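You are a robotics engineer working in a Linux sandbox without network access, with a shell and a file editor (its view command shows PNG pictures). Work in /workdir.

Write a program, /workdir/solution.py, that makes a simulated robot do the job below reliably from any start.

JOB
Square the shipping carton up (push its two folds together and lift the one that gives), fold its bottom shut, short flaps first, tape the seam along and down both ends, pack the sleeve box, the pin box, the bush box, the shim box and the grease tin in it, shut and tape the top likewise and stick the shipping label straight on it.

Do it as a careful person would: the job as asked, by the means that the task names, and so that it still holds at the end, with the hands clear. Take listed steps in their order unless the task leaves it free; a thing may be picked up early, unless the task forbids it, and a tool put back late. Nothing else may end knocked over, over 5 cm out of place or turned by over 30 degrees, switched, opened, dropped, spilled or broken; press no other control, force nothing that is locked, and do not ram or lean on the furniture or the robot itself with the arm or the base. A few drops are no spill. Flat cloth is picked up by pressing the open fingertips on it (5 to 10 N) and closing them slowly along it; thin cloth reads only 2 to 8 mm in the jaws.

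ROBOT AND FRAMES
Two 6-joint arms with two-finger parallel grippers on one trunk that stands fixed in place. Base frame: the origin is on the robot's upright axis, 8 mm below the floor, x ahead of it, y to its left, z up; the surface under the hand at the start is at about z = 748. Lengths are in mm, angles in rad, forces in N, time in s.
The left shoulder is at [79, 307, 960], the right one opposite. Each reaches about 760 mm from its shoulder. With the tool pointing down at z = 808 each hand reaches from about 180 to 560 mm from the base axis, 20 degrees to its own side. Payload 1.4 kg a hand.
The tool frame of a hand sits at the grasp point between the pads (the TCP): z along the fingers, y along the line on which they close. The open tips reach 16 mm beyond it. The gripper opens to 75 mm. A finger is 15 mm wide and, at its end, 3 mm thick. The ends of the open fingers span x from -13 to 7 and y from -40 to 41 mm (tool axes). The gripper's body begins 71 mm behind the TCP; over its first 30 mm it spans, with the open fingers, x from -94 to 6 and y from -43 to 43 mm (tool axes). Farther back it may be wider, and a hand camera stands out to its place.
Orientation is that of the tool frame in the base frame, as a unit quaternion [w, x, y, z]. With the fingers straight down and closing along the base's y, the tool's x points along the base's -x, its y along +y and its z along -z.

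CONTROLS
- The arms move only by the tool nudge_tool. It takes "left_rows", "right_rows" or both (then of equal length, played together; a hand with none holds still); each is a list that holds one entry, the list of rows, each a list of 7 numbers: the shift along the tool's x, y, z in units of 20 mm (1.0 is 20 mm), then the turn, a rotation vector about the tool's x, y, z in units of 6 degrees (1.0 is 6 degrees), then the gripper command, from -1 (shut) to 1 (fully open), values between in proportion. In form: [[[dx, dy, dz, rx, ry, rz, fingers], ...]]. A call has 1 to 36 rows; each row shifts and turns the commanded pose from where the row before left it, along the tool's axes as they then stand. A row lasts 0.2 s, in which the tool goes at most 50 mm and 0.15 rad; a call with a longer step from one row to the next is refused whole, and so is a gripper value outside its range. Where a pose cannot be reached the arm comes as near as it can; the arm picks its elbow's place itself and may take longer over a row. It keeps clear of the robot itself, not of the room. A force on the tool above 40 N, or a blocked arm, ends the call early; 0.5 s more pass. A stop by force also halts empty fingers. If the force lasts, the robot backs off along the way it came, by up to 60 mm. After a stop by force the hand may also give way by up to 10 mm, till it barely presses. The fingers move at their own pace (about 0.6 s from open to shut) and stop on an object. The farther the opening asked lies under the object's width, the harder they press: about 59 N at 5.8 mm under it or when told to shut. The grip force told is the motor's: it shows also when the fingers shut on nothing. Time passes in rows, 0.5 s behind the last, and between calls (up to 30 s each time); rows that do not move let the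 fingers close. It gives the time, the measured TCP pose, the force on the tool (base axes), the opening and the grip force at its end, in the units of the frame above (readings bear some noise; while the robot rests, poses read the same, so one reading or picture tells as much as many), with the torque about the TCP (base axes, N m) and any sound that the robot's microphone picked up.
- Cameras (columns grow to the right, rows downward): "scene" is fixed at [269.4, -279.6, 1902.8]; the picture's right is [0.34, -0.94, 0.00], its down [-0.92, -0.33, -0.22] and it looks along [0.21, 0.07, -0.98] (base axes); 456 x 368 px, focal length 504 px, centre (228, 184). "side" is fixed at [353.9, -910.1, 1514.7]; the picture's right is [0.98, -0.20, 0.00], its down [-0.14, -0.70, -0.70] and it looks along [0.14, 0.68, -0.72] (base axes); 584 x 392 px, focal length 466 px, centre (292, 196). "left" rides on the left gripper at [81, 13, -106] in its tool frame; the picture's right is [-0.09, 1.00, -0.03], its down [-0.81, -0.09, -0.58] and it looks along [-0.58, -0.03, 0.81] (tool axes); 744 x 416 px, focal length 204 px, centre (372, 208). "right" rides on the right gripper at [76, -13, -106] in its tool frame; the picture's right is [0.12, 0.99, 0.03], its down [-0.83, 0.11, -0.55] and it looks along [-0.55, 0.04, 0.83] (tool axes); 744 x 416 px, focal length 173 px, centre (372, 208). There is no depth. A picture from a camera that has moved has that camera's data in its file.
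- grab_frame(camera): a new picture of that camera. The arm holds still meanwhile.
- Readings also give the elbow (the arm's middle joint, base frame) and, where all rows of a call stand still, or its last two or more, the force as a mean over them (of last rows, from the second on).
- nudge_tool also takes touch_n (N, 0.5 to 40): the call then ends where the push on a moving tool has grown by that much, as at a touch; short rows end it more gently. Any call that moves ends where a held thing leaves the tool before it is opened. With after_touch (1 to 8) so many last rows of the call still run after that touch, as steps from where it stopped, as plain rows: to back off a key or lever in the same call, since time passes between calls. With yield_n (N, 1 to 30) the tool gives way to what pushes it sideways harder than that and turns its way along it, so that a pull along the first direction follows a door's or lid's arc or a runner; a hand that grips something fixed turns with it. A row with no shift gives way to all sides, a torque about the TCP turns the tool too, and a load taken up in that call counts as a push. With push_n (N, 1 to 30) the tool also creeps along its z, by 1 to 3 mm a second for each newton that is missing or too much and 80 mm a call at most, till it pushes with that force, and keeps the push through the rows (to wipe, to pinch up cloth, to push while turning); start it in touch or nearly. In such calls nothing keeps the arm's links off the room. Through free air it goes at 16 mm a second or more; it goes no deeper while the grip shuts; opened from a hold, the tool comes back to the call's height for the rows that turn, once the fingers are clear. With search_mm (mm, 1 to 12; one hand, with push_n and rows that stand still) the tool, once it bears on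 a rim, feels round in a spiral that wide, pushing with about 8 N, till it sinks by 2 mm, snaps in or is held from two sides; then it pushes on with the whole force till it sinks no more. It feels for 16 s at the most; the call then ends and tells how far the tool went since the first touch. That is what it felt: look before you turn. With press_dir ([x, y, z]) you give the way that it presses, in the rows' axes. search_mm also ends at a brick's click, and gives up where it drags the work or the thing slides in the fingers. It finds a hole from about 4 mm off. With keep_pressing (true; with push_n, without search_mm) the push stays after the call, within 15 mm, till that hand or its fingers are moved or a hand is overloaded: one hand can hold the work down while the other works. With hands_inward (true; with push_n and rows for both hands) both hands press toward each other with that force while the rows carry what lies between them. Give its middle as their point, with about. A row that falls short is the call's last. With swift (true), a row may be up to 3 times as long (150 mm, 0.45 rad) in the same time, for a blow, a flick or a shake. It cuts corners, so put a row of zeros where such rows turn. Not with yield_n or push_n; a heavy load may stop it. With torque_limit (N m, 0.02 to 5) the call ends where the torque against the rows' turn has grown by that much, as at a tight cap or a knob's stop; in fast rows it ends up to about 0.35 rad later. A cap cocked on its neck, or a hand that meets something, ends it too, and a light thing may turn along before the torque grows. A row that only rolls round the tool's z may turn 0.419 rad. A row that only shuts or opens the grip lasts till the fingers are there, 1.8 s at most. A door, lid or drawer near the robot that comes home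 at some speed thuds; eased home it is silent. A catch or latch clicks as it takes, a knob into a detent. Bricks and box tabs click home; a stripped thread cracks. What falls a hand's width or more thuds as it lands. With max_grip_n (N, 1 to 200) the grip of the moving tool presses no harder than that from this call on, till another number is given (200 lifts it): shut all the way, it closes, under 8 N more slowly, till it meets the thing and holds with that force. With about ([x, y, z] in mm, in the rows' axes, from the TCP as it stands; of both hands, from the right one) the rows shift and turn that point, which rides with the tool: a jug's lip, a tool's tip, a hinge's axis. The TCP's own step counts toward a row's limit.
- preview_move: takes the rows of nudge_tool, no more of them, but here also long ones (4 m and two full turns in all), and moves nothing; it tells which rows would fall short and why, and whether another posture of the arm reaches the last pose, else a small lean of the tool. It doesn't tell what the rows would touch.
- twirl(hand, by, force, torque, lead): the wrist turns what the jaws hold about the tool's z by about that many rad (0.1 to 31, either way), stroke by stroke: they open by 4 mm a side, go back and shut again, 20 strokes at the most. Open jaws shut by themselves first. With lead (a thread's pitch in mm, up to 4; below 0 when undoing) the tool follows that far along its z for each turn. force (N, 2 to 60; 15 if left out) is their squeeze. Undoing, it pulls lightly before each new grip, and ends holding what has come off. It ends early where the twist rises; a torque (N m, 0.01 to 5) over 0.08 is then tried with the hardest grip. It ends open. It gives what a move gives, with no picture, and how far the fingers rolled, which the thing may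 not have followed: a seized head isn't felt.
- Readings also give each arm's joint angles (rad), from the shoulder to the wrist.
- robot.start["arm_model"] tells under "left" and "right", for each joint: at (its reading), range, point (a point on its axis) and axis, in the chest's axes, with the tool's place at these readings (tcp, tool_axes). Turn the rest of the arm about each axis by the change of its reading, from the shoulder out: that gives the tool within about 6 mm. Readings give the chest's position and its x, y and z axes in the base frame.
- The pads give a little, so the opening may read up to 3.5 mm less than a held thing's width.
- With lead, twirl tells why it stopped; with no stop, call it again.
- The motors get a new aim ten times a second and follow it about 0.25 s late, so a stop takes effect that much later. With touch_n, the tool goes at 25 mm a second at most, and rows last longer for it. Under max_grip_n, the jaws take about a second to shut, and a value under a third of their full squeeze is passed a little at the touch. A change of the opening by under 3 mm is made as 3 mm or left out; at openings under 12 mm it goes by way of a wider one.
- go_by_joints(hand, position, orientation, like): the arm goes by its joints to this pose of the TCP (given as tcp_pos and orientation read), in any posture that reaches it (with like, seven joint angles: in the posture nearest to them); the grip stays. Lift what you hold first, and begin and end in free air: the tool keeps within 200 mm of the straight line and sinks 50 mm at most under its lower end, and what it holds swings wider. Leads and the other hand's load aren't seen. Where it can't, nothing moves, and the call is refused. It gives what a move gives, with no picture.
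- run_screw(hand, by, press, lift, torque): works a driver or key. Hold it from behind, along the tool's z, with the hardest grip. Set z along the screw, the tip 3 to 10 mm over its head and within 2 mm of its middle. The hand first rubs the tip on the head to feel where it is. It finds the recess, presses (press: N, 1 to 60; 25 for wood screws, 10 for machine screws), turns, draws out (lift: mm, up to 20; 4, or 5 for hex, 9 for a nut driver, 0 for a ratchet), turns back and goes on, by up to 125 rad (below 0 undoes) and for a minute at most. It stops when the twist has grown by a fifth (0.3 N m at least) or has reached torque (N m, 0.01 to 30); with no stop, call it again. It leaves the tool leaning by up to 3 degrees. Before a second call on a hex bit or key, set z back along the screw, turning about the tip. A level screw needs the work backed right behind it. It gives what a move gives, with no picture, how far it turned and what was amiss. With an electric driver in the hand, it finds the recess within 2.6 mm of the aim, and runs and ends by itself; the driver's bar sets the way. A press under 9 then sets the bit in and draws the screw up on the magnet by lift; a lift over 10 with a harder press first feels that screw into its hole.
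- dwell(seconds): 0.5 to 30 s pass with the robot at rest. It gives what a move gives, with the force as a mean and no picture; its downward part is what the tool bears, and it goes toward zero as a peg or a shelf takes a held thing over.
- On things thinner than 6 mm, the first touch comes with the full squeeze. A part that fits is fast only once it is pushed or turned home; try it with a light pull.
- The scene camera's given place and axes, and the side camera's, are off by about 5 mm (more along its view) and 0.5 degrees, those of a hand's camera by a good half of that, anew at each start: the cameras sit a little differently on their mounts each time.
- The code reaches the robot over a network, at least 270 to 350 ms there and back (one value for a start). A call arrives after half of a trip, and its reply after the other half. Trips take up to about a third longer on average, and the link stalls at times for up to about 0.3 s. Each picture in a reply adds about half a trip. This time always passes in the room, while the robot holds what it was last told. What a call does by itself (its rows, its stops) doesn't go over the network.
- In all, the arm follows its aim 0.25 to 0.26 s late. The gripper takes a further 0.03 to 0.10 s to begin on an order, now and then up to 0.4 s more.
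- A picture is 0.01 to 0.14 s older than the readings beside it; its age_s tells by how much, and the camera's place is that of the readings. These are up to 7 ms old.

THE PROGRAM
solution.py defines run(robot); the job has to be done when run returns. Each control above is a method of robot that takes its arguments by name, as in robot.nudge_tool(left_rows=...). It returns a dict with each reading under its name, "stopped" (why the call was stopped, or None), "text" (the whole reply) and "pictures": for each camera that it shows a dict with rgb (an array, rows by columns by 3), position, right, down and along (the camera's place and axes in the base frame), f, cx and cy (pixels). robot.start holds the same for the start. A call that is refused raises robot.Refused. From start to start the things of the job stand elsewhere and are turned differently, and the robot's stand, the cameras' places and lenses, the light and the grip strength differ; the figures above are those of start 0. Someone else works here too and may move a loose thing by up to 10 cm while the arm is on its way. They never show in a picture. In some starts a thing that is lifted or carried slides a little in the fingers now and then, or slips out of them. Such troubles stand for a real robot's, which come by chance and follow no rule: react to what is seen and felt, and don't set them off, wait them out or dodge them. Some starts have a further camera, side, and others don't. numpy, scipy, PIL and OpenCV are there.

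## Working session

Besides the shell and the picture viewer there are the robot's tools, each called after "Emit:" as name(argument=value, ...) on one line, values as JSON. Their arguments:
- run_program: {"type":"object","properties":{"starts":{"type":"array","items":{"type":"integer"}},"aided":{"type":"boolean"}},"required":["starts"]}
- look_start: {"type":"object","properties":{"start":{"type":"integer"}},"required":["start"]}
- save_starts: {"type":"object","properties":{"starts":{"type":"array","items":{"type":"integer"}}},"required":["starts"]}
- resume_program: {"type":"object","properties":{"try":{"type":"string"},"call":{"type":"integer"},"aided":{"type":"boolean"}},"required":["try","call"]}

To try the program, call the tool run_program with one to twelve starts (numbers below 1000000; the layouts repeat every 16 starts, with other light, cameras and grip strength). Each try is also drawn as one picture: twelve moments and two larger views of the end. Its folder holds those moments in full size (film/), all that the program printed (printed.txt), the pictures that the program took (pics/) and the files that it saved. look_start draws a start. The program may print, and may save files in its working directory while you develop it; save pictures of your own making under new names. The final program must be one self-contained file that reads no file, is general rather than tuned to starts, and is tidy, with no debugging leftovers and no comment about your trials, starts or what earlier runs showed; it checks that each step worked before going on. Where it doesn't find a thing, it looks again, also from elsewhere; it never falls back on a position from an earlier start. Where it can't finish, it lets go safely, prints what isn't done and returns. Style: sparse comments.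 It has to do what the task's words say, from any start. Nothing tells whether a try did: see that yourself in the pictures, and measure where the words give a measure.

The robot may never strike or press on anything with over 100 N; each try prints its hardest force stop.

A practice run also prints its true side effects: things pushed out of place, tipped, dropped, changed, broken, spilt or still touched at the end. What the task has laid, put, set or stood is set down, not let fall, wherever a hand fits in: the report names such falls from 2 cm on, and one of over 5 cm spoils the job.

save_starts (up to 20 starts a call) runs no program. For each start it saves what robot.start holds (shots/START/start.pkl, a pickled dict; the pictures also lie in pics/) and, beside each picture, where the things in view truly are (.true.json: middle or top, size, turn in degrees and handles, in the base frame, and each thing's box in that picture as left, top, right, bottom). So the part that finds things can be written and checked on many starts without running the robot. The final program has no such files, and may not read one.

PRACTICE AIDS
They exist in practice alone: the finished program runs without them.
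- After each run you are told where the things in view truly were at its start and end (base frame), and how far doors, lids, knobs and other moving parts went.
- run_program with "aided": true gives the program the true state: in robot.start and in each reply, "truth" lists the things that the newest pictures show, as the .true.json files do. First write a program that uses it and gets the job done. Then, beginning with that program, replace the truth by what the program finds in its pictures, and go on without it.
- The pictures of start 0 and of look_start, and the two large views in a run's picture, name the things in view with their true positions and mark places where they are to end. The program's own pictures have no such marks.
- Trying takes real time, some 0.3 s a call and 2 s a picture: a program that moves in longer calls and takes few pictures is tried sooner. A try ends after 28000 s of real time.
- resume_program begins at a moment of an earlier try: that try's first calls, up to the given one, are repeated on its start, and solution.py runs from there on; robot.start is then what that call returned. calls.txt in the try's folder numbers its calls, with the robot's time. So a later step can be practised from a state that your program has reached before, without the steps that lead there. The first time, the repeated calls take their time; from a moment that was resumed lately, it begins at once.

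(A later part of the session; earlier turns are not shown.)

```bash
cd /workdir && cat src/handle.py src/sight.py src/things.py
```

```text
def persistent(step):
    """Repeats a step with a thing that was moved or has slipped."""
    def repeat(self, thing, *arguments, **options):
        for _ in range(5):
            try:
                return step(self, thing, *arguments, **options)
            except Missed as trouble:
                note("MISSED", trouble)
                self.recover(thing)
        raise Failure(f"the {thing.name} cannot be held")
    return repeat


def cubes(balls):
    return list(balls[:, None, :3] + (2 * CORNERS - 1) * balls[:, None, 3:])


class Handler(Observer):
    reserved, rehearsing = (), False

    def loose(self):
        return [thing for thing in (self.gun, *self.items)
                if thing in self.standing and thing not in (self.left.load, self.right.load)]

    def fixtures(self):
        return [*self.bench.bodies(), *self.leaflet.bodies(), *self.label.bodies()]

    def arrange(self, plan, low, high, what, path=(), least=0.0):
        """Chooses the style of a plan, and moves things aside that cramp it or lie in the carton's path."""
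        if self.rehearsing:
            raise Rehearsal(plan, low, high)
        self.clear(path)
        found = self.search(plan, low, high, self.obstacles(self.carton), (0.7, 0.5, 0.35))
        if found[0] < 0.5:
            free = self.search(plan, low, high, self.fixtures())
            if free[0] >= least and (free[0] > found[0] + 0.15 or found[0] < least):
                self.clear([*path, *cubes(np.vstack([self.swept(plan(*free[1:]), side) for side in SIGN]))])
                found = free
        return self.adopt(plan, found, what, least)

    def site(self, carton, step, low, high, enough=0.55):
        """The least shift and turn (degrees) of an imagined carton that gives a step room."""
        ghost, fixtures, solid = copy.copy(self), self.fixtures(), carton.solid()
        ghost.carton, ghost.rehearsing = carton, True
        try:
            step(ghost)
        except Rehearsal as rehearsal:
            plan, *ranges = rehearsal.args

        def elsewhere(x, y, yaw, *style):
            R = turn(yaw * DEG * EZ)
            p = carton.p + (x, y, 0) - R @ carton.p
            yield 0.8 - math.hypot(x, y, 4 * yaw) / 500
            if x or y:
                yield (Room(fixtures[1:]).distance(placed(solid, p, R)) - 5) / 15
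                yield (self.bench.inland(p + R @ carton.p) - 84) / 15
            for step in plan(*style):
                if isinstance(step, tuple):
                    step = p + step[0] @ R.T, {side: (p + R @ pose[0], R @ pose[1], pose[2]) for side, pose in step[1].items()}
                yield step

        if self.search(plan, *ranges, fixtures, (enough, enough))[0] >= enough:
            return np.zeros(3)
        found = self.search(elsewhere, (*low, *ranges[0]), (*high, *ranges[1]), fixtures, (0.5, 0.4, 0.3, 0.2))
        note("site", vec(*found[1:4]), round(found[0], 2))
        return vec(*found[1:4])

    def clear(self, blocks, spared=None, **options):
        for thing in self.loose():
            if len(blocks) and thing is not spared and Room(blocks).distance(thing.solid()) < 12:
                self.set_aside(thing, blocks, **options)

    def set_aside(self, thing, blocks=(), **options):
        zone = Room(blocks, self.reserved)
        self.carry(thing, lambda place: [(zone.distance(place.solid()) - 12) / 25], **options)

    def approach(self, arm, place, hold):
        for up in (50, 0):
            yield place.bodies()[1:], {arm.side: place.held(hold, place.wide, up)}

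    def take(self, arm, thing, hold):
        self.travel(arm, *thing.held(hold, thing.wide, 50))
        expected = thing.p
        seen = thing.track([self.view(arm.side)])
        note("  hover", round(seen, 2), thing.p - expected)
        if seen < 0.2 or np.linalg.norm(thing.p - expected) > 15:
            raise Missed(f"the {thing.name} has moved")
        self.go(arm, thing.held(hold, thing.wide, 24), speed=60, rest=1)
        self.settle(arm, within=2)
        if self.go(arm, thing.held(hold, thing.wide), speed=50, rest=1) or arm.p[2] > arm.aim[0][2] + 8:
            raise Missed(f"the fingers do not get round the {thing.name}")
        note("  down", arm.p - arm.aim[0])
        self.settle(arm, within=2)
        self.grip(arm, 0, rest=6, max_grip_n=thing.grip)
        if abs(arm.gap - thing.width) > 7:
            raise Missed(f"the {thing.name} is not between the fingers")
        p, R = arm.aim
        arm.load, arm.hold, arm.burden = thing, hold, (thing.weight, (thing.bodies().mean((0, 1)) - p) @ R)
        arm.carried = placed(thing.balls, -hold[0] @ hold[1], hold[1].T)
        self.go(arm, at(p + 25 * EZ), speed=50, rest=1)
        note("  took", round(arm.gap - thing.width, 1), arm.p - arm.aim[0], inhand(arm))

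    def put(self, arm, goal, opening):
        self.go(arm, goal.held(arm.hold, 0, 10), speed=60, rest=1)
        self.settle(arm, within=2)
        note("  above", inhand(arm))
        self.go(arm, goal.held(arm.hold, 0, -2), speed=20)
        arm.load.p, arm.load.R = goal.p, goal.R
        arm.unload()
        self.go(arm, at(), rest=1)
        note("  put", arm.p - arm.aim[0])
        self.grip(arm, opening, max_grip_n=200)
        self.go(arm, goal.held(arm.hold, opening, 40), speed=60)
        arm.idle = True

    def recover(self, thing):
        for arm in self.arms.values():
            if arm.load is thing:
                arm.unload()
                thing.p = vec(*arm.p[:2], self.rig.table)
            elif not arm.idle and not arm.load and arm.p[2] < self.rig.table + 55:
                self.grip(arm, thing.wide)
                self.go(arm, at(arm.aim[0] + 45 * EZ), speed=60)
            arm.idle = True
        self.locate(thing)

    @persistent
    def carry(self, thing, wish, more=((), ()), near=None, leeway=(300, 480, 180), insist=True):
        """Moves a thing to a free place on the table at which the wish, a plan with more style, is comfortable."""
        others, near = Room(self.obstacles(thing, self.bench)), near or thing

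        def spot(x, y, yaw):
            return thing.moved(vec(near.p[0] + x, near.p[1] + y, self.rig.table), turn(yaw * DEG * EZ) @ near.R)

        def pick(*grip):
            yield 0.92 - 0.65 * math.sqrt(abs(grip[2]) / thing.holds[1][2])
            if not arm.load:
                yield from self.approach(arm, thing, thing.hold(*grip))

        def plan(tilt, heading, lean, x, y, yaw, *style):
            goal = spot(x, y, yaw)
            yield 1.05 - math.hypot(x, y) / 1000
            yield (self.bench.inland(goal.bodies()).min() - 3) / 20
            yield (others.distance(goal.solid()) - 8) / 15
            yield from wish(goal, *style)
            yield from self.approach(arm, goal, arm.hold if arm.load else thing.hold(tilt, heading, lean))
            yield from pick(tilt, heading, lean)

        arms, reached = sorted(self.arms.values(), key=lambda arm: SIGN[arm.side] * (thing.p[1] + 120)), False
        for arm in [arm for arm in arms if arm.load is thing] or [arm for arm in arms if not arm.load]:
            low, high = (*thing.holds[0], *-vec(*leeway), *more[0]), (*thing.holds[1], *leeway, *more[1])
            carried, arm.carried = arm.carried, np.zeros((0, 4))
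            found = self.search(pick, *thing.holds, self.obstacles(thing), (0.2, 0.2))
            if found[0] >= 0.2:
                reached, found = True, self.search(plan, low, high, self.obstacles(thing))
            arm.carried = carried
            if reached and found[0] < 0.2: note("cannot", thing.name + arm.side, round(found[0], 2))
            if found[0] >= 0.2:
                break
        else:
            if insist and not arm.load:
                self.clear(self.reserved if reached else cubes(thing.solid() + (0, 0, 0, 25)), thing, insist=False)
                return self.carry(thing, wish, more, near, leeway, False)
            raise NoRoom(f"there is no room to move the {thing.name}")
        style = self.adopt(plan, found, f"move the {thing.name}")
        goal = spot(*style[3:6])
        if not arm.load:
            self.take(arm, thing, thing.hold(*style[:3]))
        self.travel(arm, *goal.held(arm.hold, 0, 40))
        self.put(arm, goal, thing.wide)

    def fetch(self, thing, hold, headings, blocks=()):
        """Takes a thing with the right hand; where it lies awkwardly it is first moved, to beyond the blocks."""
        zone = Room(blocks, self.carton.bodies())

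        def pick(place, heading):
            yield from self.approach(self.right, place, hold(heading))

        def wish(place, heading):
            yield (zone.distance(place.solid()) - 12) / 25
            yield from pick(place, heading)

        plan, more = functools.partial(pick, thing), (headings[:1], headings[1:])
        for attempt in range(3):
            found = self.search(plan, *more, self.obstacles(thing))
            if found[0] > 0.15 or attempt == 2:
                break
            self.carry(thing, wish, more)
        heading, = self.adopt(plan, found, f"take the {thing.name}")
        self.take(self.right, thing, hold(heading))

    def put_back(self, thing, home):
        def wish(place, *grip):
            for end in (place, home):
                yield from self.approach(self.right, end, thing.hold(*grip))

        restore = functools.partial(self.carry, thing, lambda place: [], near=home, leeway=(12, 12, 7), insist=False)
        try:
            restore()
        except NoRoom:
            self.carry(thing, wish, thing.holds)
            restore()
MIDDLE = vec(520, -170, 0)


class Observer(Planner):
    def __init__(self, robot):
        super().__init__(robot)
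        self.bench, self.leaflet, self.label, self.gun, self.items = Bench(), Leaflet(), Label(), Gun(), goods()
        self.standing, self.carton = [], None

    def obstacles(self, *without):
        without += self.left.load, self.right.load
        return [body for thing in self.standing if thing not in without for body in thing.bodies()]

    def outlooks(self, arm, target, distance, blocks, slant=0.5, count=60):
        """Free postures from which the arm's camera looks down at the target, past the fingers."""
        seat, axes = self.rig.mount[arm.side]
        clearance, chance, found = self.judge(arm, blocks), np.random.default_rng(0), []
        for _ in range(150 * count):
            sight = unit(vec(*chance.normal(0, slant, 2), -1))
            R = frame(sight, chance.normal(size=3)) @ turn(vec(-0.33, 0, 0) + chance.normal(0, 0.06, 3)) @ axes.T
            q = self.rig.posture(arm.side, target - distance * chance.uniform(0.85, 1.2) * sight - R @ seat, R, exact=False)
            if margin(q) > 0.12 and clearance(q) > 30:
                found.append(q)
                if len(found) == count:
                    break
        return found

    def view_from(self, arm, q, blocks=None):
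        self.travel(arm, *self.rig.tool(arm.side, q), blocks=blocks)
        arm.idle = True
        return self.view(arm.side)

    def look_at(self, target, distance):
        views = {}
        for arm in (self.right, self.left, self.right):
            choices = not arm.load and arm not in views and self.outlooks(arm, target, distance, self.obstacles(), count=15)
            if choices:
                views[arm] = self.view_from(arm, choices[cdist([arm.wanted], choices).argmin()])
        return list(views.values()) or self.sweep()

    def sweep(self):
        """Pictures of the whole table from high up."""
        if self.standing:
            self.withdraw(self.left, self.right)
        views = []
        for turned, tilt in ((-1, 20), (0, 8), (1, 20)):
            headings = {"left": 33 * turned - 16, "right": 40 * turned - 3}
            self.swing(**{side: (vec(60, -300 * SIGN[side], 1000 + 2 * tilt) + 290 * level(heading),
                                 hand(level(0.6 * heading), tilt), 0) for side, heading in headings.items()})
            views += [self.view(side) for side in SIGN]
        self.left.idle = self.right.idle = True
        return views

    def calibrate(self):
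        """Looks at the flat carton from many postures, and learns from its outline where the hands truly are."""
        rig, views = self.rig, self.sweep()
        for side in SIGN:
            rig.learn_tints([view for view in views if view.name == side])
        grid = level_grid(MIDDLE + rig.table * EZ, 600, 10)
        _, *flat = match(evidence(views, grid, *CARTON_RIM), grid, flat_carton((0, 0, 0)), np.arange(-175, 0, 5) * DEG)
        prior, reaches = (rig.state, rig.weight), (30, 30, 25, 20, 12, 8, 5, 3, 2.5, 2.5)
        flat, seen = fit(views, flat_carton, flat, (30, 30, 0.1), CARTON_RIM, reaches, True)
        if seen < 0.4:
            raise Failure("the flat carton is not to be seen")
        self.find(self.bench, views, reach=1100)
        self.find(self.leaflet, views)
        blocks = [*(self.bench.bodies() + 90 * EZ), *(self.leaflet.bodies() - 30 * EX)]
        for arm in (self.right, self.left):
            choices = np.array(self.outlooks(arm, flat_carton(flat).mean((0, 1)) + rig.table * EZ, 330, blocks, 0.6, 150))
            picked = [choices[0]]
            while len(picked) < 10:
                picked.append(choices[cdist(choices, picked, w=(9, 2, 1, 1, 1, 0.4)).min(1).argmax()])
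            while picked:
                views.append(self.view_from(arm, picked.pop(cdist([arm.wanted], picked).argmin()), blocks))
            self.withdraw(arm)
        rig.state, rig.weight = prior
        flat, seen = fit(views, flat_carton, flat, (30, 30, 0.1), CARTON_RIM, reaches, True)
        note("flat", flat / (1, 1, DEG), round(seen, 2), round(rig.table, 1))
        R = turn(flat[2] * EZ)
        self.carton = Carton(vec(*flat[:2], rig.table) + R @ vec(75, 0, 6.3), R)
        self.standing.append(self.carton)
        return views

    def survey(self):
        views = self.calibrate()
        self.find(self.bench, views, reach=1100)
        for thing in (self.leaflet, self.label, self.gun, *self.items):
            if not self.find(thing, views):
                self.locate(thing)

    def find(self, thing, views, centre=MIDDLE, reach=700):
        def allowed(grid):
            if thing is self.bench:
                return True
            balls = np.c_[grid.reshape(-1, 3)[:, :2], np.full((grid.size // 3, 2), (self.rig.table + 13, 12))]
            return (Room(self.obstacles(thing)).distances(balls).reshape(grid.shape[:2]) > 0) & (self.bench.inland(grid) > 0)

        guesses, growth = [], 0.05 * (thing in self.items and thing not in self.standing)
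        for yaws in np.array_split(thing.yaws, 6 if thing is self.gun else 1):
            guess = copy.copy(thing)
            guesses.append((guess.seek(views, centre, reach, allowed, yaws), guess.track(views, 8, growth), guess))
        if len(guesses) > 1: note("  guesses", np.round([g[:2] for g in guesses], 2).tolist())
        score, seen, best = max(guesses, key=lambda guess: sum(guess[:2]))
        vars(thing).update(vars(best))
        note(" ", thing.name, vec(*thing.p[:2], turn_of(thing.R)[2] / DEG), f"{score:.2f} {seen:.2f} {thing.scale:.3f}")
        found = score > 0.15 and seen > 0.2 or thing is self.bench
        if found and thing not in self.standing:
            self.standing.append(thing)
        return found

    def locate(self, thing):
        """Looks for a thing round its last place, and then over the whole table."""
        last = thing.p
        for distance, reach in ((260, 140), (380, 300)):
            if self.find(thing, self.look_at(last, distance), last, reach):
                return
        if not self.find(thing, self.sweep()):
            raise Failure(f"the {thing.name} is not to be found")

    def watch(self, *others, **doubts):
        """Finds the carton in the state that it should have, or in one of the others."""
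        for distance in (330, 420):
            views = self.look_at(self.carton.p, distance)
            guesses = [copy.copy(carton) for carton in (self.carton, self.carton, *others)]
            for guess in guesses[1:]:
                guess.seek(views)
            seen = [guess.track(views, **doubts) + 0.03 * (guess is guesses[0]) for guess in guesses]
            best = guesses[np.argmax(seen)]
            note("watch", best.p, (best.p - self.carton.p)[:2], round(turn_of(best.R @ self.carton.R.T)[2] / DEG, 1), round(best.opening / DEG, 1), (best.flaps[best.upper] / DEG).round(), np.round(seen, 2).tolist(), ang("w"))
            if max(seen) > 0.45:
                return vars(self.carton).update(vars(best))
        raise Failure("the carton is not to be made out")
CARD, LENGTH, WIDTH, FLAP, INSET = 3.7, 220.0, 150.0, 76.4, 3.0
HALF_HEIGHT = (48.1, 44.1, 48.1, 44.1)
CARTON_RIM = BROWN, ROOM


def panels(opening, flaps=np.zeros((2, 4))):
    """Walls and flaps, seen from the front wall's outer middle: x along it, y to the top, z to the back wall."""
    side = WIDTH * vec(math.cos(opening), 0, math.sin(opening))
    a, b = vec(-LENGTH / 2, 0, CARD), vec(LENGTH / 2, 0, CARD)
    creases = [a, b, b + side, a + side, a]
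    bodies = []
    for k, half in enumerate(HALF_HEIGHT):
        run = creases[k + 1] - creases[k]
        along = unit(run)
        out = vec(along[2], 0, -along[0])
        bodies.append(block(creases[k] - half * EY, run, 2 * half * EY, CARD * out))
        for end, angles in zip((-EY, EY), flaps):
            c, s = math.cos(angles[k]), math.sin(angles[k])
            face = s * end + c * out
            bodies.append(block(creases[k] + INSET * along + half * end + CARD / 2 * (out - face),
                                run - 2 * INSET * along, FLAP * (c * end - s * out), CARD * face))
    return np.array(bodies)


def flat_carton(x):
    return vec(x[0], x[1], 0) + panels(2 * DEG) @ turn(x[2] * EZ).T


def on_flap(hinge, angle, radius, off):
    (_, middle, out), c, s = hinge, math.cos(angle * DEG), math.sin(angle * DEG)
    return middle + radius * (c * EZ - s * out) + (CARD / 2 + off) * (s * EZ + c * out)


class Carton:
    """Its middle and axes (as in panels), its opening and its flaps: bottom, top by front, right, back, left."""

    def __init__(self, p, R, opening=2):
        self.p, self.R, self.opening, self.flaps = p, R, opening * DEG, np.zeros((2, 4))

    def bodies(self, opening=None, flaps=None):
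        own = panels(self.opening if opening is None else opening, self.flaps if flaps is None else flaps)
        return self.p + (own - own[::3].mean((0, 1))) @ self.R.T

    def solid(self):
        bodies = self.bodies()
        return np.insert(np.linspace(bodies[:, :4:2], bodies[:, 4::2], 7).reshape(-1, 3), 3, 4, axis=1)

    def origin(self):
        return self.bodies()[0].mean(0) - CARD / 2 * self.R[:, 2]

    @property
    def lying(self):
        return abs(self.R[2, 1]) < 0.5

    @property
    def upper(self):
        return int(self.R[2, 1] > 0)

    @property
    def seam(self):
        """The long direction, to the right."""
        return self.R[:, 0] * np.sign(-self.R[1, 0])

    @property
    def ahead(self):
        return cross(EZ, self.seam)

    def placed(self, x, y, heading, table, tip=0):
        """The same carton, tipped away (degrees) and set down elsewhere."""
        other = copy.copy(self)
        other.R = turn(self.turn_to(heading) * EZ) @ turn(-tip * DEG * self.seam) @ self.R
        other.p = vec(x, y, table + self.p[2] - other.bodies()[..., 2].min())
        return other

    def opened(self, degrees):
        other = copy.copy(self)
        other.opening = degrees * DEG
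        other.p = self.p + self.origin() - other.origin()
        return other

    def turn_to(self, heading):
        return wrap(heading * DEG - math.atan2(self.ahead[1], self.ahead[0]))

    def hinge(self, toward):
        """The number, crease middle and outward direction of the upper flap that faces this way."""
        walls = self.bodies()[::3]
        k = int(np.argmax((walls[:, 1] - walls[:, 0]) @ toward))
        return k, walls[k].mean(0) + HALF_HEIGHT[k] * EZ, unit(walls[k, 1] - walls[k, 0])

    def cover(self, views, places, yaw=0.0):
        """From 1 where the views show card wherever the carton would be, with its middle at these places, to -1."""
        points = 0.92 * (self.solid()[:, :3] - self.p) @ turn(yaw * EZ).T
        found = evidence(views, places[..., None, :] + points, *CARTON_RIM, 2)
        return found.sum(-1) / (np.abs(found).sum(-1) + 10)

    def seek(self, views, reach=160):
        grid, yaws = level_grid(self.p, reach, 10), np.arange(-36, 37, 6) * DEG
        scores = np.array([self.cover(views, grid, yaw) for yaw in yaws])
        best = np.unravel_index(scores.argmax(), scores.shape)
        self.p, self.R = grid[best[1:]], turn(yaws[best[0]] * EZ) @ self.R

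    def track(self, views, opening=0.05, flaps=0.0):
        def shape(x):
            bodies = (self.bodies(x[3], x[4:].reshape(2, 4)) - self.p) @ turn(x[2] * EZ).T
            return bodies + (x[0], x[1], -bodies[..., 2].min())

        guess = np.r_[self.p[:2], 0, self.opening, self.flaps.ravel()]
        spread = np.r_[15, 15, 0.15, opening, np.ravel(flaps + 0 * self.flaps)] + 1e-3
        x, seen = fit(views, shape, guess, spread, CARTON_RIM, (20, 14, 9, 6, 4, 2.5, 2.5))
        self.p = shape(x)[::3].mean((0, 1)) + views[0].rig.table * EZ
        self.R, self.opening, self.flaps = turn(x[2] * EZ) @ self.R, x[3], x[4:].reshape(2, 4)
        return seen


def cuboid(x, y, z):
    low, high = np.transpose([x, y, z])
    return low + CORNERS * (high - low)


def cylinder(x, y, radius, z):
    angles = np.arange(20) * math.pi / 10
    return np.array([(x + radius * math.cos(a), y + radius * math.sin(a), end) for a in angles for end in z])


class Thing:
    """A rigid thing on the table. Its shape is what the arms keep off, its looks are what the cameras find."""

    grip, cell, ground, scale = 200, 5, TABLE | BROWN, 1.0

    def bodies(self):
        return self.p + self.scale * np.array(self.shape) @ self.R.T

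    def solid(self):
        return placed(self.balls, self.p, self.R)

    def moved(self, p, R):
        other = copy.copy(self)
        other.p, other.R = p, R
        return other

    def held(self, hold, opening, up=0):
        return self.p + self.R @ hold[0] + up * EZ, self.R @ hold[1], opening

    def field(self, views, points):
        return evidence(views, points, self.colour, self.ground, 2)

    def seek(self, views, centre, reach, allowed, yaws):
        """Takes the likeliest place within reach of a point, and tells how well it matches."""
        table = views[0].rig.table
        grid = level_grid(vec(*centre[:2], table + self.level), reach, self.cell)
        score, x, y, yaw = match(self.field(views, grid), grid, [self.scale * body for body in self.looks],
                                 yaws * DEG, allowed(grid))
        self.p, self.R = vec(x, y, table), turn(yaw * EZ)
        return score

    def track(self, views, shift=8, growth=0.0):
        """Refines the place by the outline, and tells which share of that is seen."""
        def shape(x):
            return [vec(x[0], x[1], 0) + x[3] * body @ (turn(x[2] * EZ) @ self.R).T for body in self.looks]

        x, seen = fit(views, shape, (*self.p[:2], 0, self.scale), (shift, shift, shift / 60, growth + 1e-4),
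                      (self.colour, self.ground), (14, 10, 7, 5, 3.5, 2.5))
        self.p, self.R, self.scale = vec(x[0], x[1], views[0].rig.table), turn(x[2] * EZ) @ self.R, x[3]
        return seen


class Bench(Thing):
    """The table, with the wall to its left."""

    name, colour, ground, level, cell, yaws = "table", TABLE, ROOM | DARK | PALE, 0, 15, range(-20, 21, 2)
    looks = [cuboid((-350, 350), (-700, 700), (-25, 0))]
    shape = looks + [cuboid((-1000, 350), (900, 1000), (0, 900))]

    def inland(self, points):
        return ((350, 700) - np.abs((points - self.p) @ self.R)[..., :2]).min(-1)


class Leaflet(Thing):
    name, colour, ground, level, cell, yaws = "leaflet", PALE, ROOM, 8, 10, range(-130, -49, 4)
    looks = [block(vec(-213, 0, 0), 426 * EX, vec(0, 152, 264), vec(0, 2.6, -1.5))]
    shape = looks + [cuboid((-213, 213), (25, 400), (0, 40))]


class Label(Thing):
    """The label on its feeder; it stands out toward -y."""

    name, colour, ground, level, cell, yaws = "label", PALE, ROOM | BROWN | DARK, 75, 4, range(-150, -29, 6)
    looks = [cuboid((-38, 38), (-57, 57), (75, 75.5))]
    shape = [cuboid((-60, 60), (-33, 85), (0, 75)), cuboid((-38, 38), (-57, -30), (73, 77))]

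    def field(self, views, points):
        return (super().field(views, points) + evidence(views, points - 65 * EZ, DARK, TABLE | BROWN | PALE, 0.5)) / 2


ROLLER, HANDLE = vec(141.5, -50.5, 29), vec(-50, -17.5, 24)


class Gun(Thing):
    name, colour, level, yaws, weight = "tape gun", RED | ORANGE | YELLOW, 29, range(-180, 180, 6), 4.1
    width, wide, holds = 22, 60, ((20, -180, -32), (42, 180, 32))
    looks = [cuboid((-153, -27), (-28, -7), (10, 48)), cylinder(35, 7, 55, (4, 54)),
             block(vec(76, 43, 5), vec(66, -76, 0), vec(0.4, 0.3, 0), 48 * EZ)]
    shape = ([cuboid((-153, -18), (-29, -6), (0, 48)), cuboid((80, 154), (-62, -17), (0, 55))]
             + [vec(35, 7, 0) + cuboid((-55, 55), (-23, 23), (0, 57)) @ turn(a * DEG * EZ).T for a in (0, 45, 90, 135)])
    balls = np.vstack([np.linspace((-140, -17, 29, 22), (-30, -17, 29, 22), 5),
                       [(*point, 18) for point in cylinder(35, 7, 38, (19, 40)).reshape(10, 4, 3)[:, :2].reshape(-1, 3)],
                       [(x, y, z, 10) for x, y in ((141.5, -50.5), (122, -34), (100, -25)) for z in (12, 29, 46)]])

    def track(self, views, *doubts):
        seen = super().track(views, *doubts)
        handle = self.p + np.linspace((-145, -17.5, 29), (-60, -17.5, 29), 12) @ self.R.T
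        return seen * (1 + evidence(views, handle, RED | ORANGE, YELLOW | self.ground).mean()) / 2

    @staticmethod
    def hold(tilt, heading, lean=0):
        return HANDLE, hand(EX, tilt, lean, 180 * (heading > 0))


class Item(Thing):
    grip, level, cell, holds = 15, 15, 3, ((-20, -180, -14), (48, 180, 14))

    def __init__(self, name, size, hue, weight):
        self.name, self.usual_size, self.hue, self.weight, self.round = name, vec(*size), hue, weight, size[0] == size[1]
        self.colour, self.yaws = hue | PALE, [0] if self.round else range(0, 180, 9)
        self.shape = [(CORNERS - (0.5, 0.5, 0)) * size]
        self.looks = [cylinder(0, 0, size[0] / 2, (0, size[2]))] if self.round else self.shape

    @property
    def size(self):
        return self.scale * self.usual_size

    @property
    def width(self):
        return self.size[1]

    @property
    def wide(self):
        return min(75, self.width + 22)

    @property
    def balls(self):
        radius = self.size[2] / 2
        grid = [np.linspace(-1, 1, 2 + int(length / 30)) * (length / 2 - 0.7 * radius) for length in self.size[:2]]
        return np.array([(x, y, radius, radius) for x in grid[0] for y in grid[1]])

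    def field(self, views, points):
        body = evidence(views, points, self.colour, YELLOW | ORANGE | RED | BLUE | self.ground, 1.5)
        weight = np.maximum(body + 0.3, 0.01)
        tinted = cv2.blur(weight * evidence(views, points, self.hue, PALE), (15, 15)) / cv2.blur(weight, (15, 15))
        usual = 0.85 if self.round or self.hue == PALE else -0.15
        return np.minimum(body, 2.2 - 3 * np.abs(tinted - usual))

    def hold(self, tilt, heading, lean=0, offset=0):
        ahead = level(heading if self.round else 180 * (heading > 0))
        R = hand(ahead, tilt, lean)
        return (self.size[2] - 6 - abs(lean) / 5) * EZ + offset * (self.size[0] - self.size[1]) / 3.3 * ahead - R @ vec(-1, 0, 8), R


def goods():
    return [Item("shim box", (60, 44, 26), BLUE, 0.7), Item("grease tin", (50, 50, 30), RED | ORANGE, 0.7),
            Item("sleeve box", (86, 52, 28), YELLOW, 2.0), Item("pin box", (86, 44, 28), ORANGE | RED, 2.0),
            Item("bush box", (66, 52, 32), PALE, 2.0)]
```

```bash
cd /workdir && cat src/plan.py src/motion.py
```

```text
FINGER = np.vstack([np.linspace((5.5, 1.5, 14, 1.5), (2, 5.5, -20, 5.5), 7), np.linspace((-1.5, 1.5, 14, 1.5), (-28, 5.5, -20, 5.5), 8),
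                    np.linspace((-13, 5, -15, 5), (-22, 9, -40, 9), 3), np.linspace((0, 7, -30, 7), (-8, 16, -58, 16), 3),
                    np.linspace((-36, 7, -30, 7), (-45, 16, -58, 16), 3), [(-28, 16, -58, 16), (-62, 10, -54, 10), (-82, 10, -62, 10)]])
PALM = np.vstack([[(x, y, -81, 14) for x in np.linspace(-85, -4, 5) for y in np.linspace(-34, 34, 4)],
                  np.linspace((-44, 0, -105, 31), (-44, 0, -185, 33), 4), np.linspace((0, 0, -127, 13), (70, 0, -127, 13), 5)])


@functools.lru_cache
def hand_balls(opening):
    """The hand as balls (x, y, z, radius) in the tool's axes."""
    finger = FINGER + (0, opening / 2, 0, 0)
    return np.vstack([finger, finger * (1, -1, 1, 1), PALM, [(88, y, -120, 20) for y in (-14, 14)]])


def arm_balls(side, q):
    shoulder, elbow, wrist, hand = arm_points(side, q)
    radial, pitch = vec(math.cos(q[0]), SIGN[side] * math.sin(q[0]), 0), q[1] + q[2]
    bow = elbow - 60 * (math.cos(pitch) * radial - math.sin(pitch) * EZ)
    motor = hand - 67 * (math.cos(pitch + q[3]) * radial - math.sin(pitch + q[3]) * EZ)
    shares = np.arange(7)[:, None] / 6
    points = np.vstack([shoulder + shares * (elbow - shoulder), bow + shares * (wrist - bow), (wrist + motor) / 2, motor,
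                        (wrist + hand) / 2, (60, -300 * SIGN[side], 930)])
    return np.column_stack([points, [48] + [38] * 5 + [46] + [36] * 8 + [30, 36, 45]])


def placed(balls, p, R):
    return np.column_stack([p + balls[:, :3] @ R.T, balls[:, 3]])


class Room:
    """Blocks that the arms have to keep off."""

    def __init__(self, *groups):
        blocks = np.concatenate([np.reshape(blocks, (-1, 8, 3)) for blocks in groups])
        edges = (blocks[:, (4, 2, 1)] - blocks[:, :1]).swapaxes(0, 1)
        self.half = np.linalg.norm(edges, axis=2, keepdims=True) / 2
        self.axes = edges / self.half / 2
        self.middle = (self.axes * blocks[:, 0]).sum(2, keepdims=True) + self.half

    def distance(self, balls):
        return self.distances(balls).min()

    def distances(self, balls):
        beyond = np.abs(self.axes @ balls[:, :3].T - self.middle) - self.half
        return (np.sqrt((np.maximum(beyond, 0) ** 2).sum(0)) + np.minimum(beyond.max(0), 0)).min(0) - balls[:, 3]


def ball_distance(a, b):
    return (cdist(a[:, :3], b[:, :3]) - a[:, 3:] - b[:, 3]).min()


LINK_ROOM = vec(0, 0, 0, 20)
STAND = Room([block(vec(-150, -460, 500), 280 * EX, 920 * EY, 402 * EZ)])


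def self_distance(hand, links):
    """How far an arm stays from the stand and from its own shoulder."""
    return min(STAND.distance(hand) - 3, STAND.distance(links[7:-1]) - 28, ball_distance(hand, links[[0, 1, 2, 3, 4, -1]]) + 8)


class Planner(Body):
    def balls(self, arm, q, opening=None):
        own = np.vstack([hand_balls(arm.opening if opening is None else opening), arm.carried])
        return placed(own, *self.rig.tool(arm.side, q, weight=0)), arm_balls(arm.side, q)

    def partner(self, arm):
        return self.left if arm is self.right else self.right

    def judge(self, arm, blocks, opening=None):
        """A function that tells how far a posture stays from the blocks, the stand and the other arm."""
        room, partner = Room(blocks), self.partner(arm)
        hand2, links2 = self.balls(partner, partner.wanted)
        others = np.vstack([hand2, links2 + LINK_ROOM])

        def clearance(q):
            hand, links = self.balls(arm, q, opening)
            return min(room.distance(np.vstack([hand, self.rig.forearm(arm.side, q)])), self_distance(hand, links),
                       ball_distance(np.vstack([hand, links + LINK_ROOM]), others))
        return clearance

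    def comfort(self, blocks, poses, clutter, floor):
        """How freely the arms stand at these poses: 1 is ample, under 0 they touch something or fall short."""
        postures = {side: self.rig.posture(side, *pose[:2], exact=False) for side, pose in poses.items()}
        worst = min(map(margin, postures.values())) / 0.3
        if worst <= floor:
            return worst
        room, real, commanded = Room(blocks, clutter), [], []
        for side, q in postures.items():
            arm, (p, R, opening, push) = self.arms[side], at(*poses[side])
            own = np.vstack([hand_balls(opening), arm.carried])
            from_tips = np.linalg.norm((own[:, :3] - arm.edge[0]) @ (np.eye(3) - np.outer(*2 * arm.edge[1:])), axis=1)
            hand, links = placed(own, p, R), arm_balls(side, q)
            worst = min(worst, (room.distances(hand) / np.clip(0.12 * from_tips, 1, 15))[from_tips > 14].min(),
                        room.distance(self.rig.forearm(side, q)) / 20, self_distance(hand, links) / 20)
            real.append(np.vstack([hand, links + LINK_ROOM]))
            if push is not None and push.any():
                q = q + arm.strain(q, R, push)
                worst = min(worst, margin(q) / 0.15)
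                commanded.append(np.vstack([placed(own, *forward(side, q)), arm_balls(side, q) + LINK_ROOM]))
        if len(commanded) > 1 and self.right.load:
            worst = min(worst, (ball_distance(*commanded) - 8) / 20)
        return min(worst, ball_distance(*real) / 20) if len(real) > 1 else worst

    def search(self, plan, low, high, clutter, targets=(0.7, 0.5, 0.35, 0.25, 0.2)):
        """Varies the style of a plan, which yields blocks with poses or ratings, till it is comfortable."""
        clutter = np.array(clutter)

        def rate(style, bound):
            cost, worst = 0.0, 1.0
            for step in plan(*style):
                if isinstance(step, tuple):
                    step = self.comfort(*step, clutter, 1 - (bound - cost) ** (1 / 8))
                cost, worst = cost + max(0, 1 - step) ** 8, min(worst, step)
                if cost >= 0.9999 * bound:
                    return math.inf, worst
            return cost, worst

        low, high, chance = vec(*low), vec(*high), np.random.default_rng(0)
        results, seeds, size = [], [(low + high) / 2], len(low)
        for enough in targets:
            lowest, stride = math.inf, None
            for attempt in range(len(seeds) + 60 * size):
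                if attempt < len(seeds):
                    style = seeds[attempt]
                else:
                    if stride is None:
                        reach = min(attempt / 100 + 0.05, chance.choice([0.02, 0.06, 0.15, 0.5]))
                        stride = chance.normal(0, reach, size) * (chance.permutation(size) <= chance.integers(size))
                    style = np.clip(best + (high - low) * stride, low, high)
                cost, worst = rate(style, lowest)
                if cost < lowest:
                    best, lowest, value = style, cost, worst
                else:
                    stride = None
                if value >= 0.9:
                    break
            results.append((value, *best))
            if max(results)[0] >= enough:
                break
            seeds = chance.uniform(low, high, (25 * size, size))
        return max(results)

    def swept(self, steps, side):
        """The balls of one arm at all poses of a plan."""
        poses = [step[1][side] for step in steps if isinstance(step, tuple) and side in step[1]]
        return np.vstack([np.zeros((0, 4))] + [part for p, R, opening, *_ in poses
                                               for part in self.balls(self.arms[side], self.rig.posture(side, p, R), opening)])

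    def adopt(self, plan, found, what, least=0.1):
        """The style that was found for a plan. An idle arm makes way for it."""
        value, *style = found
        note(what, vec(*style), round(value, 2), explain(plan(*style), value))
        if value < least:
            raise NoRoom(f"there is no room to {what}")
        for arm in self.arms.values():
            other = self.swept(plan(*style), self.partner(arm).side)
            if arm.idle and len(other) and ball_distance(np.vstack(self.balls(arm, arm.wanted)), other) < 60:
                self.withdraw(arm)
        return style

    def route(self, arm, goal, clearance, ample):
        start, side = arm.wanted, arm.side
        ends = [(forward(side, q)[0], min(clearance(q) - 1.5, ample)) for q in (start, goal)]
        tightest = min(0.05, margin(start), margin(goal)) - 0.02

        def free(a, b):
            count = 2 + int(np.abs((b - a) * (500, 500, 400, 250, 180, 120)).max() / 14)
            for t in sorted(np.arange(1, count + 1) / count, key=lambda t: (t * 2.618) % 1):
                q = a + t * (b - a)
                p = forward(side, q)[0]
                needed = min(ample, *(room + 0.2 * np.linalg.norm(p - end) for end, room in ends))
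                if margin(q) < tightest or q[1:4].sum() < 0.5 or clearance(q) < needed:
                    return False
            return True

        if free(start, goal):
            return [goal]
        chance = np.random.default_rng(0)
        trees = [[(start, None)], [(goal, None)]]
        for attempt in range(600):
            own, far = trees[attempt % 2], trees[1 - attempt % 2]
            node = own[0 if attempt < 8 else chance.integers(len(own))]
            p, R = forward(side, node[0])
            wild = min(1, attempt // 2 / 12)
            lift = EZ * chance.uniform(1 - wild, 1) - R[:, 2] * chance.uniform(0, wild) + chance.normal(0, 0.4 * wild, 3)
            q = inverse(side, p + 90 * lift, R)
            q = q + chance.uniform(0, wild) * (far[0][0] - q) * (chance.random(6) < 0.3)
            q = np.clip(q, LIMITS[:, 0] + (0.08, 0.08, 0.55, 0.08, 0.08, 0.08), LIMITS[:, 1] - 0.08)
            if not free(node[0], q):
                continue
            own.append((q, node))
            for target in sorted(far, key=lambda n: np.abs(n[0] - q).sum())[:2]:
                if free(q, target[0]):
                    halves = []
                    for link in (own[-1], target):
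                        halves.append([])
                        while link:
                            halves[-1].append(link[0])
                            link = link[1]
                    path = halves[attempt % 2][::-1] + halves[1 - attempt % 2]
                    for k in range(len(path) - 2, 0, -1):
                        if free(path[k - 1], path[k + 1]):
                            del path[k]
                    return path[1:]
        return None

    def travel(self, arm, p, R, opening=None, blocks=None):
        """Goes round everything to a pose."""
        goal, partner = self.rig.posture(arm.side, p, R), self.partner(arm)
        if margin(goal) < -0.02:
            raise Failure(f"the {arm.side} arm does not reach {p.round()}")
        arm.idle = False
        for attempt in range(3):
            gap = ball_distance(np.vstack(self.balls(arm, goal)), np.vstack(self.balls(partner, partner.wanted)))
            if partner.idle and (attempt or gap < 50):
                self.withdraw(partner)
            clearance = self.judge(arm, self.obstacles() if blocks is None else blocks, opening)
            path = clearance(goal) > -6 and self.route(arm, goal, clearance, 18 + 6 * attempt)
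            if path and not self.swing(**{arm.side: [(*self.rig.tool(arm.side, q), opening) for q in path]}):
                return
            note("travel again", arm.side, bool(path), round(clearance(arm.wanted)), round(clearance(goal)))
        raise Failure(f"the {arm.side} arm finds no free way to {p.round()}")

    def withdraw(self, *arms):
        for arm in arms:
            s = SIGN[arm.side]
            home = vec(270, -430 * s, 1000)
            if np.linalg.norm(arm.aim[0] - home) > 20:
                self.travel(arm, home, turn(-0.45 * s * EZ) @ turn(2.9 * EY))
TIP = vec(2, 0, 15.5)
FINGER_EDGE = TIP, EY
NO_PUSH = np.zeros(3)


class Arm:
    """One arm's wanted pose, and the command that gets the soft joints there against friction and load."""

    idle, edge, load = False, FINGER_EDGE, None

    def __init__(self, side, rig, reply):
        self.side, self.rig = side, rig
        self.read(reply)
        self.opening = self.gap
        self.unload()
        self.relax()

    @property
    def aim(self):
        return self.rig.tool(self.side, self.wanted)

    @property
    def p(self):
        return self.rig.tool(self.side, self.joints)[0]

    @property
    def R(self):
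        return self.rig.tool(self.side, self.joints)[1]

    @property
    def tip(self):
        return self.p + self.R @ self.edge[0]

    def read(self, reply):
        self.joints = np.delete(vec(*reply[self.side + "_joint angles"]), 2)
        self.gap = reply[self.side + "_finger_gap"]
        self.force = vec(*reply.get(self.side + "_mean force", reply[self.side + "_ft_force"]))

    def unload(self):
        self.load, self.burden, self.carried = None, (0.0, np.zeros(3)), np.zeros((0, 4))

    def relax(self):
        self.push = np.zeros(3)
        self.wanted = self.command = self.joints
        self.lead = np.zeros(6)

    def friction(self):
        load = np.abs(gravity(self.side, self.wanted))
        return (vec(5, 4, 4, 7, 7, 9) + vec(0, 1.9, 1.7, 5, 22, 0) * load) / 1000

    def step(self, p, R, opening, push):
        q = self.rig.posture(self.side, p, R)
        band = np.maximum(self.friction(), np.abs(self.lead) - 0.3 * np.abs(q - self.wanted))
        self.lead = np.clip(self.lead + 5 * (q - self.wanted), -band, band)
        ahead = WRIST_DELAY * (q - self.wanted)
        self.wanted, self.opening, self.push, self.idle = q, opening, push, False
        return np.r_[np.clip(q + ahead + self.lead + self.strain(q, R, push), *(LIMITS + (0.02, -0.02)).T), opening]

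    def strain(self, q, R, push):
        weight, centre = self.burden
        wrench = np.r_[push + weight * EZ, cross(R @ centre, weight * EZ) + cross(R @ self.edge[0], push)]
        return wrench @ jacobian(self.side, q) / 1000 * (1 / STIFFNESS + GEAR_GIVE)

    def correct(self):
        miss = self.wanted - self.joints
        lead = np.where(miss * self.lead > 0, self.lead + miss, 0.7 * np.sign(miss) * self.friction())
        lead = np.sign(miss) * np.clip(np.abs(lead), 0.7 * self.friction(), 3 * self.friction() + 0.01)
        self.lead = np.where(np.abs(miss) > vec(2, 2, 2, 4, 4, 10) / 1000, lead, self.lead)

    def row(self, order):
        (p, R), (p2, R2) = forward(self.side, self.command), forward(self.side, order)
        return [*(R.T @ (p2 - p) / 20).tolist(), *(turn_of(R.T @ R2) / (6 * DEG)).tolist(),
                float(np.clip(order[6] / 37.5 - 1, -1, 1))]


class Body:
    def __init__(self, robot):
        self.robot, self.last = robot, robot.start
        self.rig = Rig(robot.start)
        self.arms = {side: Arm(side, self.rig, robot.start) for side in SIGN}
        self.left, self.right = self.arms["left"], self.arms["right"]

    def view(self, camera):
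        return View(self.rig, camera, self.robot.grab_frame(camera=camera)["pictures"][camera])

    def play(self, tracks, **options):
        """Plays equally long lists of (position, rotation, opening, push); gives the reason of a stop."""
        arms = [self.arms[side] for side in tracks]
        rows = []
        for steps in zip(*tracks.values()):
            orders = [arm.step(*step) for arm, step in zip(arms, steps)]
            whole = np.array([arm.row(order) for arm, order in zip(arms, orders)])
            size = np.linalg.norm(whole[:, :6].reshape(-1, 2, 3), axis=2) / (2.35, 1.35)
            for remaining in range(1 + int(size.max()), 0, -1):
                rows.append([])
                for arm, order in zip(arms, orders):
                    part = np.r_[arm.command + (order[:6] - arm.command) / remaining, order[6]]
                    rows[-1].append(arm.row(part))
                    arm.command = part[:6]
        for first in range(0, len(rows), 36):
            batch = zip(*rows[first:first + 36])
            self.last = self.robot.nudge_tool(**{side + "_rows": [list(own)] for side, own in zip(tracks, batch)},
                                              **options)
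            for arm in self.arms.values():
                arm.read(self.last)
            stop = self.last["stopped"] or "out of reach" * ("out of reach" in self.last["text"])
            if stop:
                for arm in arms:
                    arm.relax()
                    if stop == "out of reach":
                        self.anchor(arm)
            for arm in self.arms.values():
                if arm.load and arm.gap < arm.load.width - 9:
                    raise Missed(f"the {arm.load.name} has slipped out of the fingers")
            if stop:
                return stop

    def anchor(self, arm):
        """Makes the command known again after a call that fell short."""
        p, R = forward(arm.side, arm.command)
        try:
            self.last = self.robot.go_by_joints(hand=arm.side, position=p.tolist(), like=np.insert(arm.command, 2, 0).tolist(),
                                                orientation=np.roll(Rotation.from_matrix(R).as_quat(), 1).tolist())
        except self.robot.Refused:
            return
        arm.read(self.last)

    def move(self, speed=150, spin=0.6, rest=0, **request):
        """Goes straight through the waypoints given as left= and right=; see at()."""
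        paths = {side: request.pop(side) for side in SIGN if side in request}
        paths = {side: [path] if isinstance(path, tuple) else path for side, path in paths.items()}
        tracks = {side: [] for side in paths}
        here = {side: (*self.arms[side].aim, self.arms[side].opening, self.arms[side].push) for side in paths}
        for k in range(max(map(len, paths.values()))):
            goal = {side: [old if new is None else new for old, new in zip(here[side], at(*path[min(k, len(path) - 1)]))]
                    for side, path in paths.items()}
            twist = {side: turn_of(here[side][1].T @ goal[side][1]) for side in paths}
            seconds = max(max(np.linalg.norm(goal[s][0] - here[s][0]) / speed, np.linalg.norm(twist[s]) / spin,
                              np.linalg.norm(goal[s][3] - here[s][3]) / 20) for s in paths)
            count = max(1, math.ceil(seconds / 0.2 - 1e-6))
            for side in paths:
                (p, R, _, push), (p2, _, opening, push2) = here[side], goal[side]
                tracks[side] += [(p + t * (p2 - p), R @ turn(t * twist[side]), opening, push + t * (push2 - push))
                                 for t in np.arange(1, count + 1) / count]
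            here = goal
        return self.play({side: track + track[-1:] * rest for side, track in tracks.items()}, **request)

    def go(self, arm, *path, **options):
        return self.move(**{arm.side: list(path)}, **options)

    def both(self, path, **options):
        return self.move(**{side: [poses[side] for poses in path] for side in SIGN}, **options)

    def grip(self, arm, opening, **options):
        return self.go(arm, at(opening=opening), **options)

    def settle(self, *arms, within=1.5, tries=4):
        for _ in range(tries):
            arms = [arm for arm in arms if np.linalg.norm(arm.p - arm.aim[0]) > within]
            if not arms:
                break
            for arm in arms:
                arm.correct()
            self.move(rest=1, **{arm.side: at() for arm in arms})

    def swing(self, **paths):
        """Goes through free air by these waypoints, with evenly turning joints."""
        tracks = {}
        for side, path in paths.items():
            q, opening, track = self.arms[side].wanted, self.arms[side].opening, []
            for point in [path] if isinstance(path, tuple) else path:
                p, R, new, _ = at(*point)
                opening = opening if new is None else new
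                change = self.rig.posture(side, p, R) - q
                twists = np.array([jacobian(side, q + t * change) @ change for t in (0, 0.5, 1)])
                count = 1 + int((np.linalg.norm(twists.reshape(3, 2, 3), axis=2) / (44, 0.13)).max())
                track += [(*self.rig.tool(side, q + t * change), opening, np.zeros(3))
                          for t in np.arange(1, count + 1) / count]
                q = q + change
            tracks[side] = track
        count = max(map(len, tracks.values())) + 2
        return self.play({side: track + track[-1:] * (count - len(track)) for side, track in tracks.items()})


def at(p=None, R=None, opening=None, push=None):
    """A waypoint: pose, opening (mm) and the force (N) to exert there. What is left out stays as it is."""
    return p, R, opening, push


def hand(ahead, tilt=0.0, lean=0.0, roll=0.0):
    """The tool pointing down, rolled, leant to the left and then tilted toward the level direction ahead (degrees)."""
    return frame(EZ, ahead) @ turn(-tilt * DEG * EY) @ turn(lean * DEG * EX) @ turn(math.pi * EY) @ turn(roll * DEG * EZ)


def tip_at(point, R, opening=0, tip=TIP):
    return point - R @ tip, R, opening


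def shifted(pose, shift):
    return (pose[0] + shift, *pose[1:])


def level(heading):
    return vec(math.cos(heading * DEG), math.sin(heading * DEG), 0)
```

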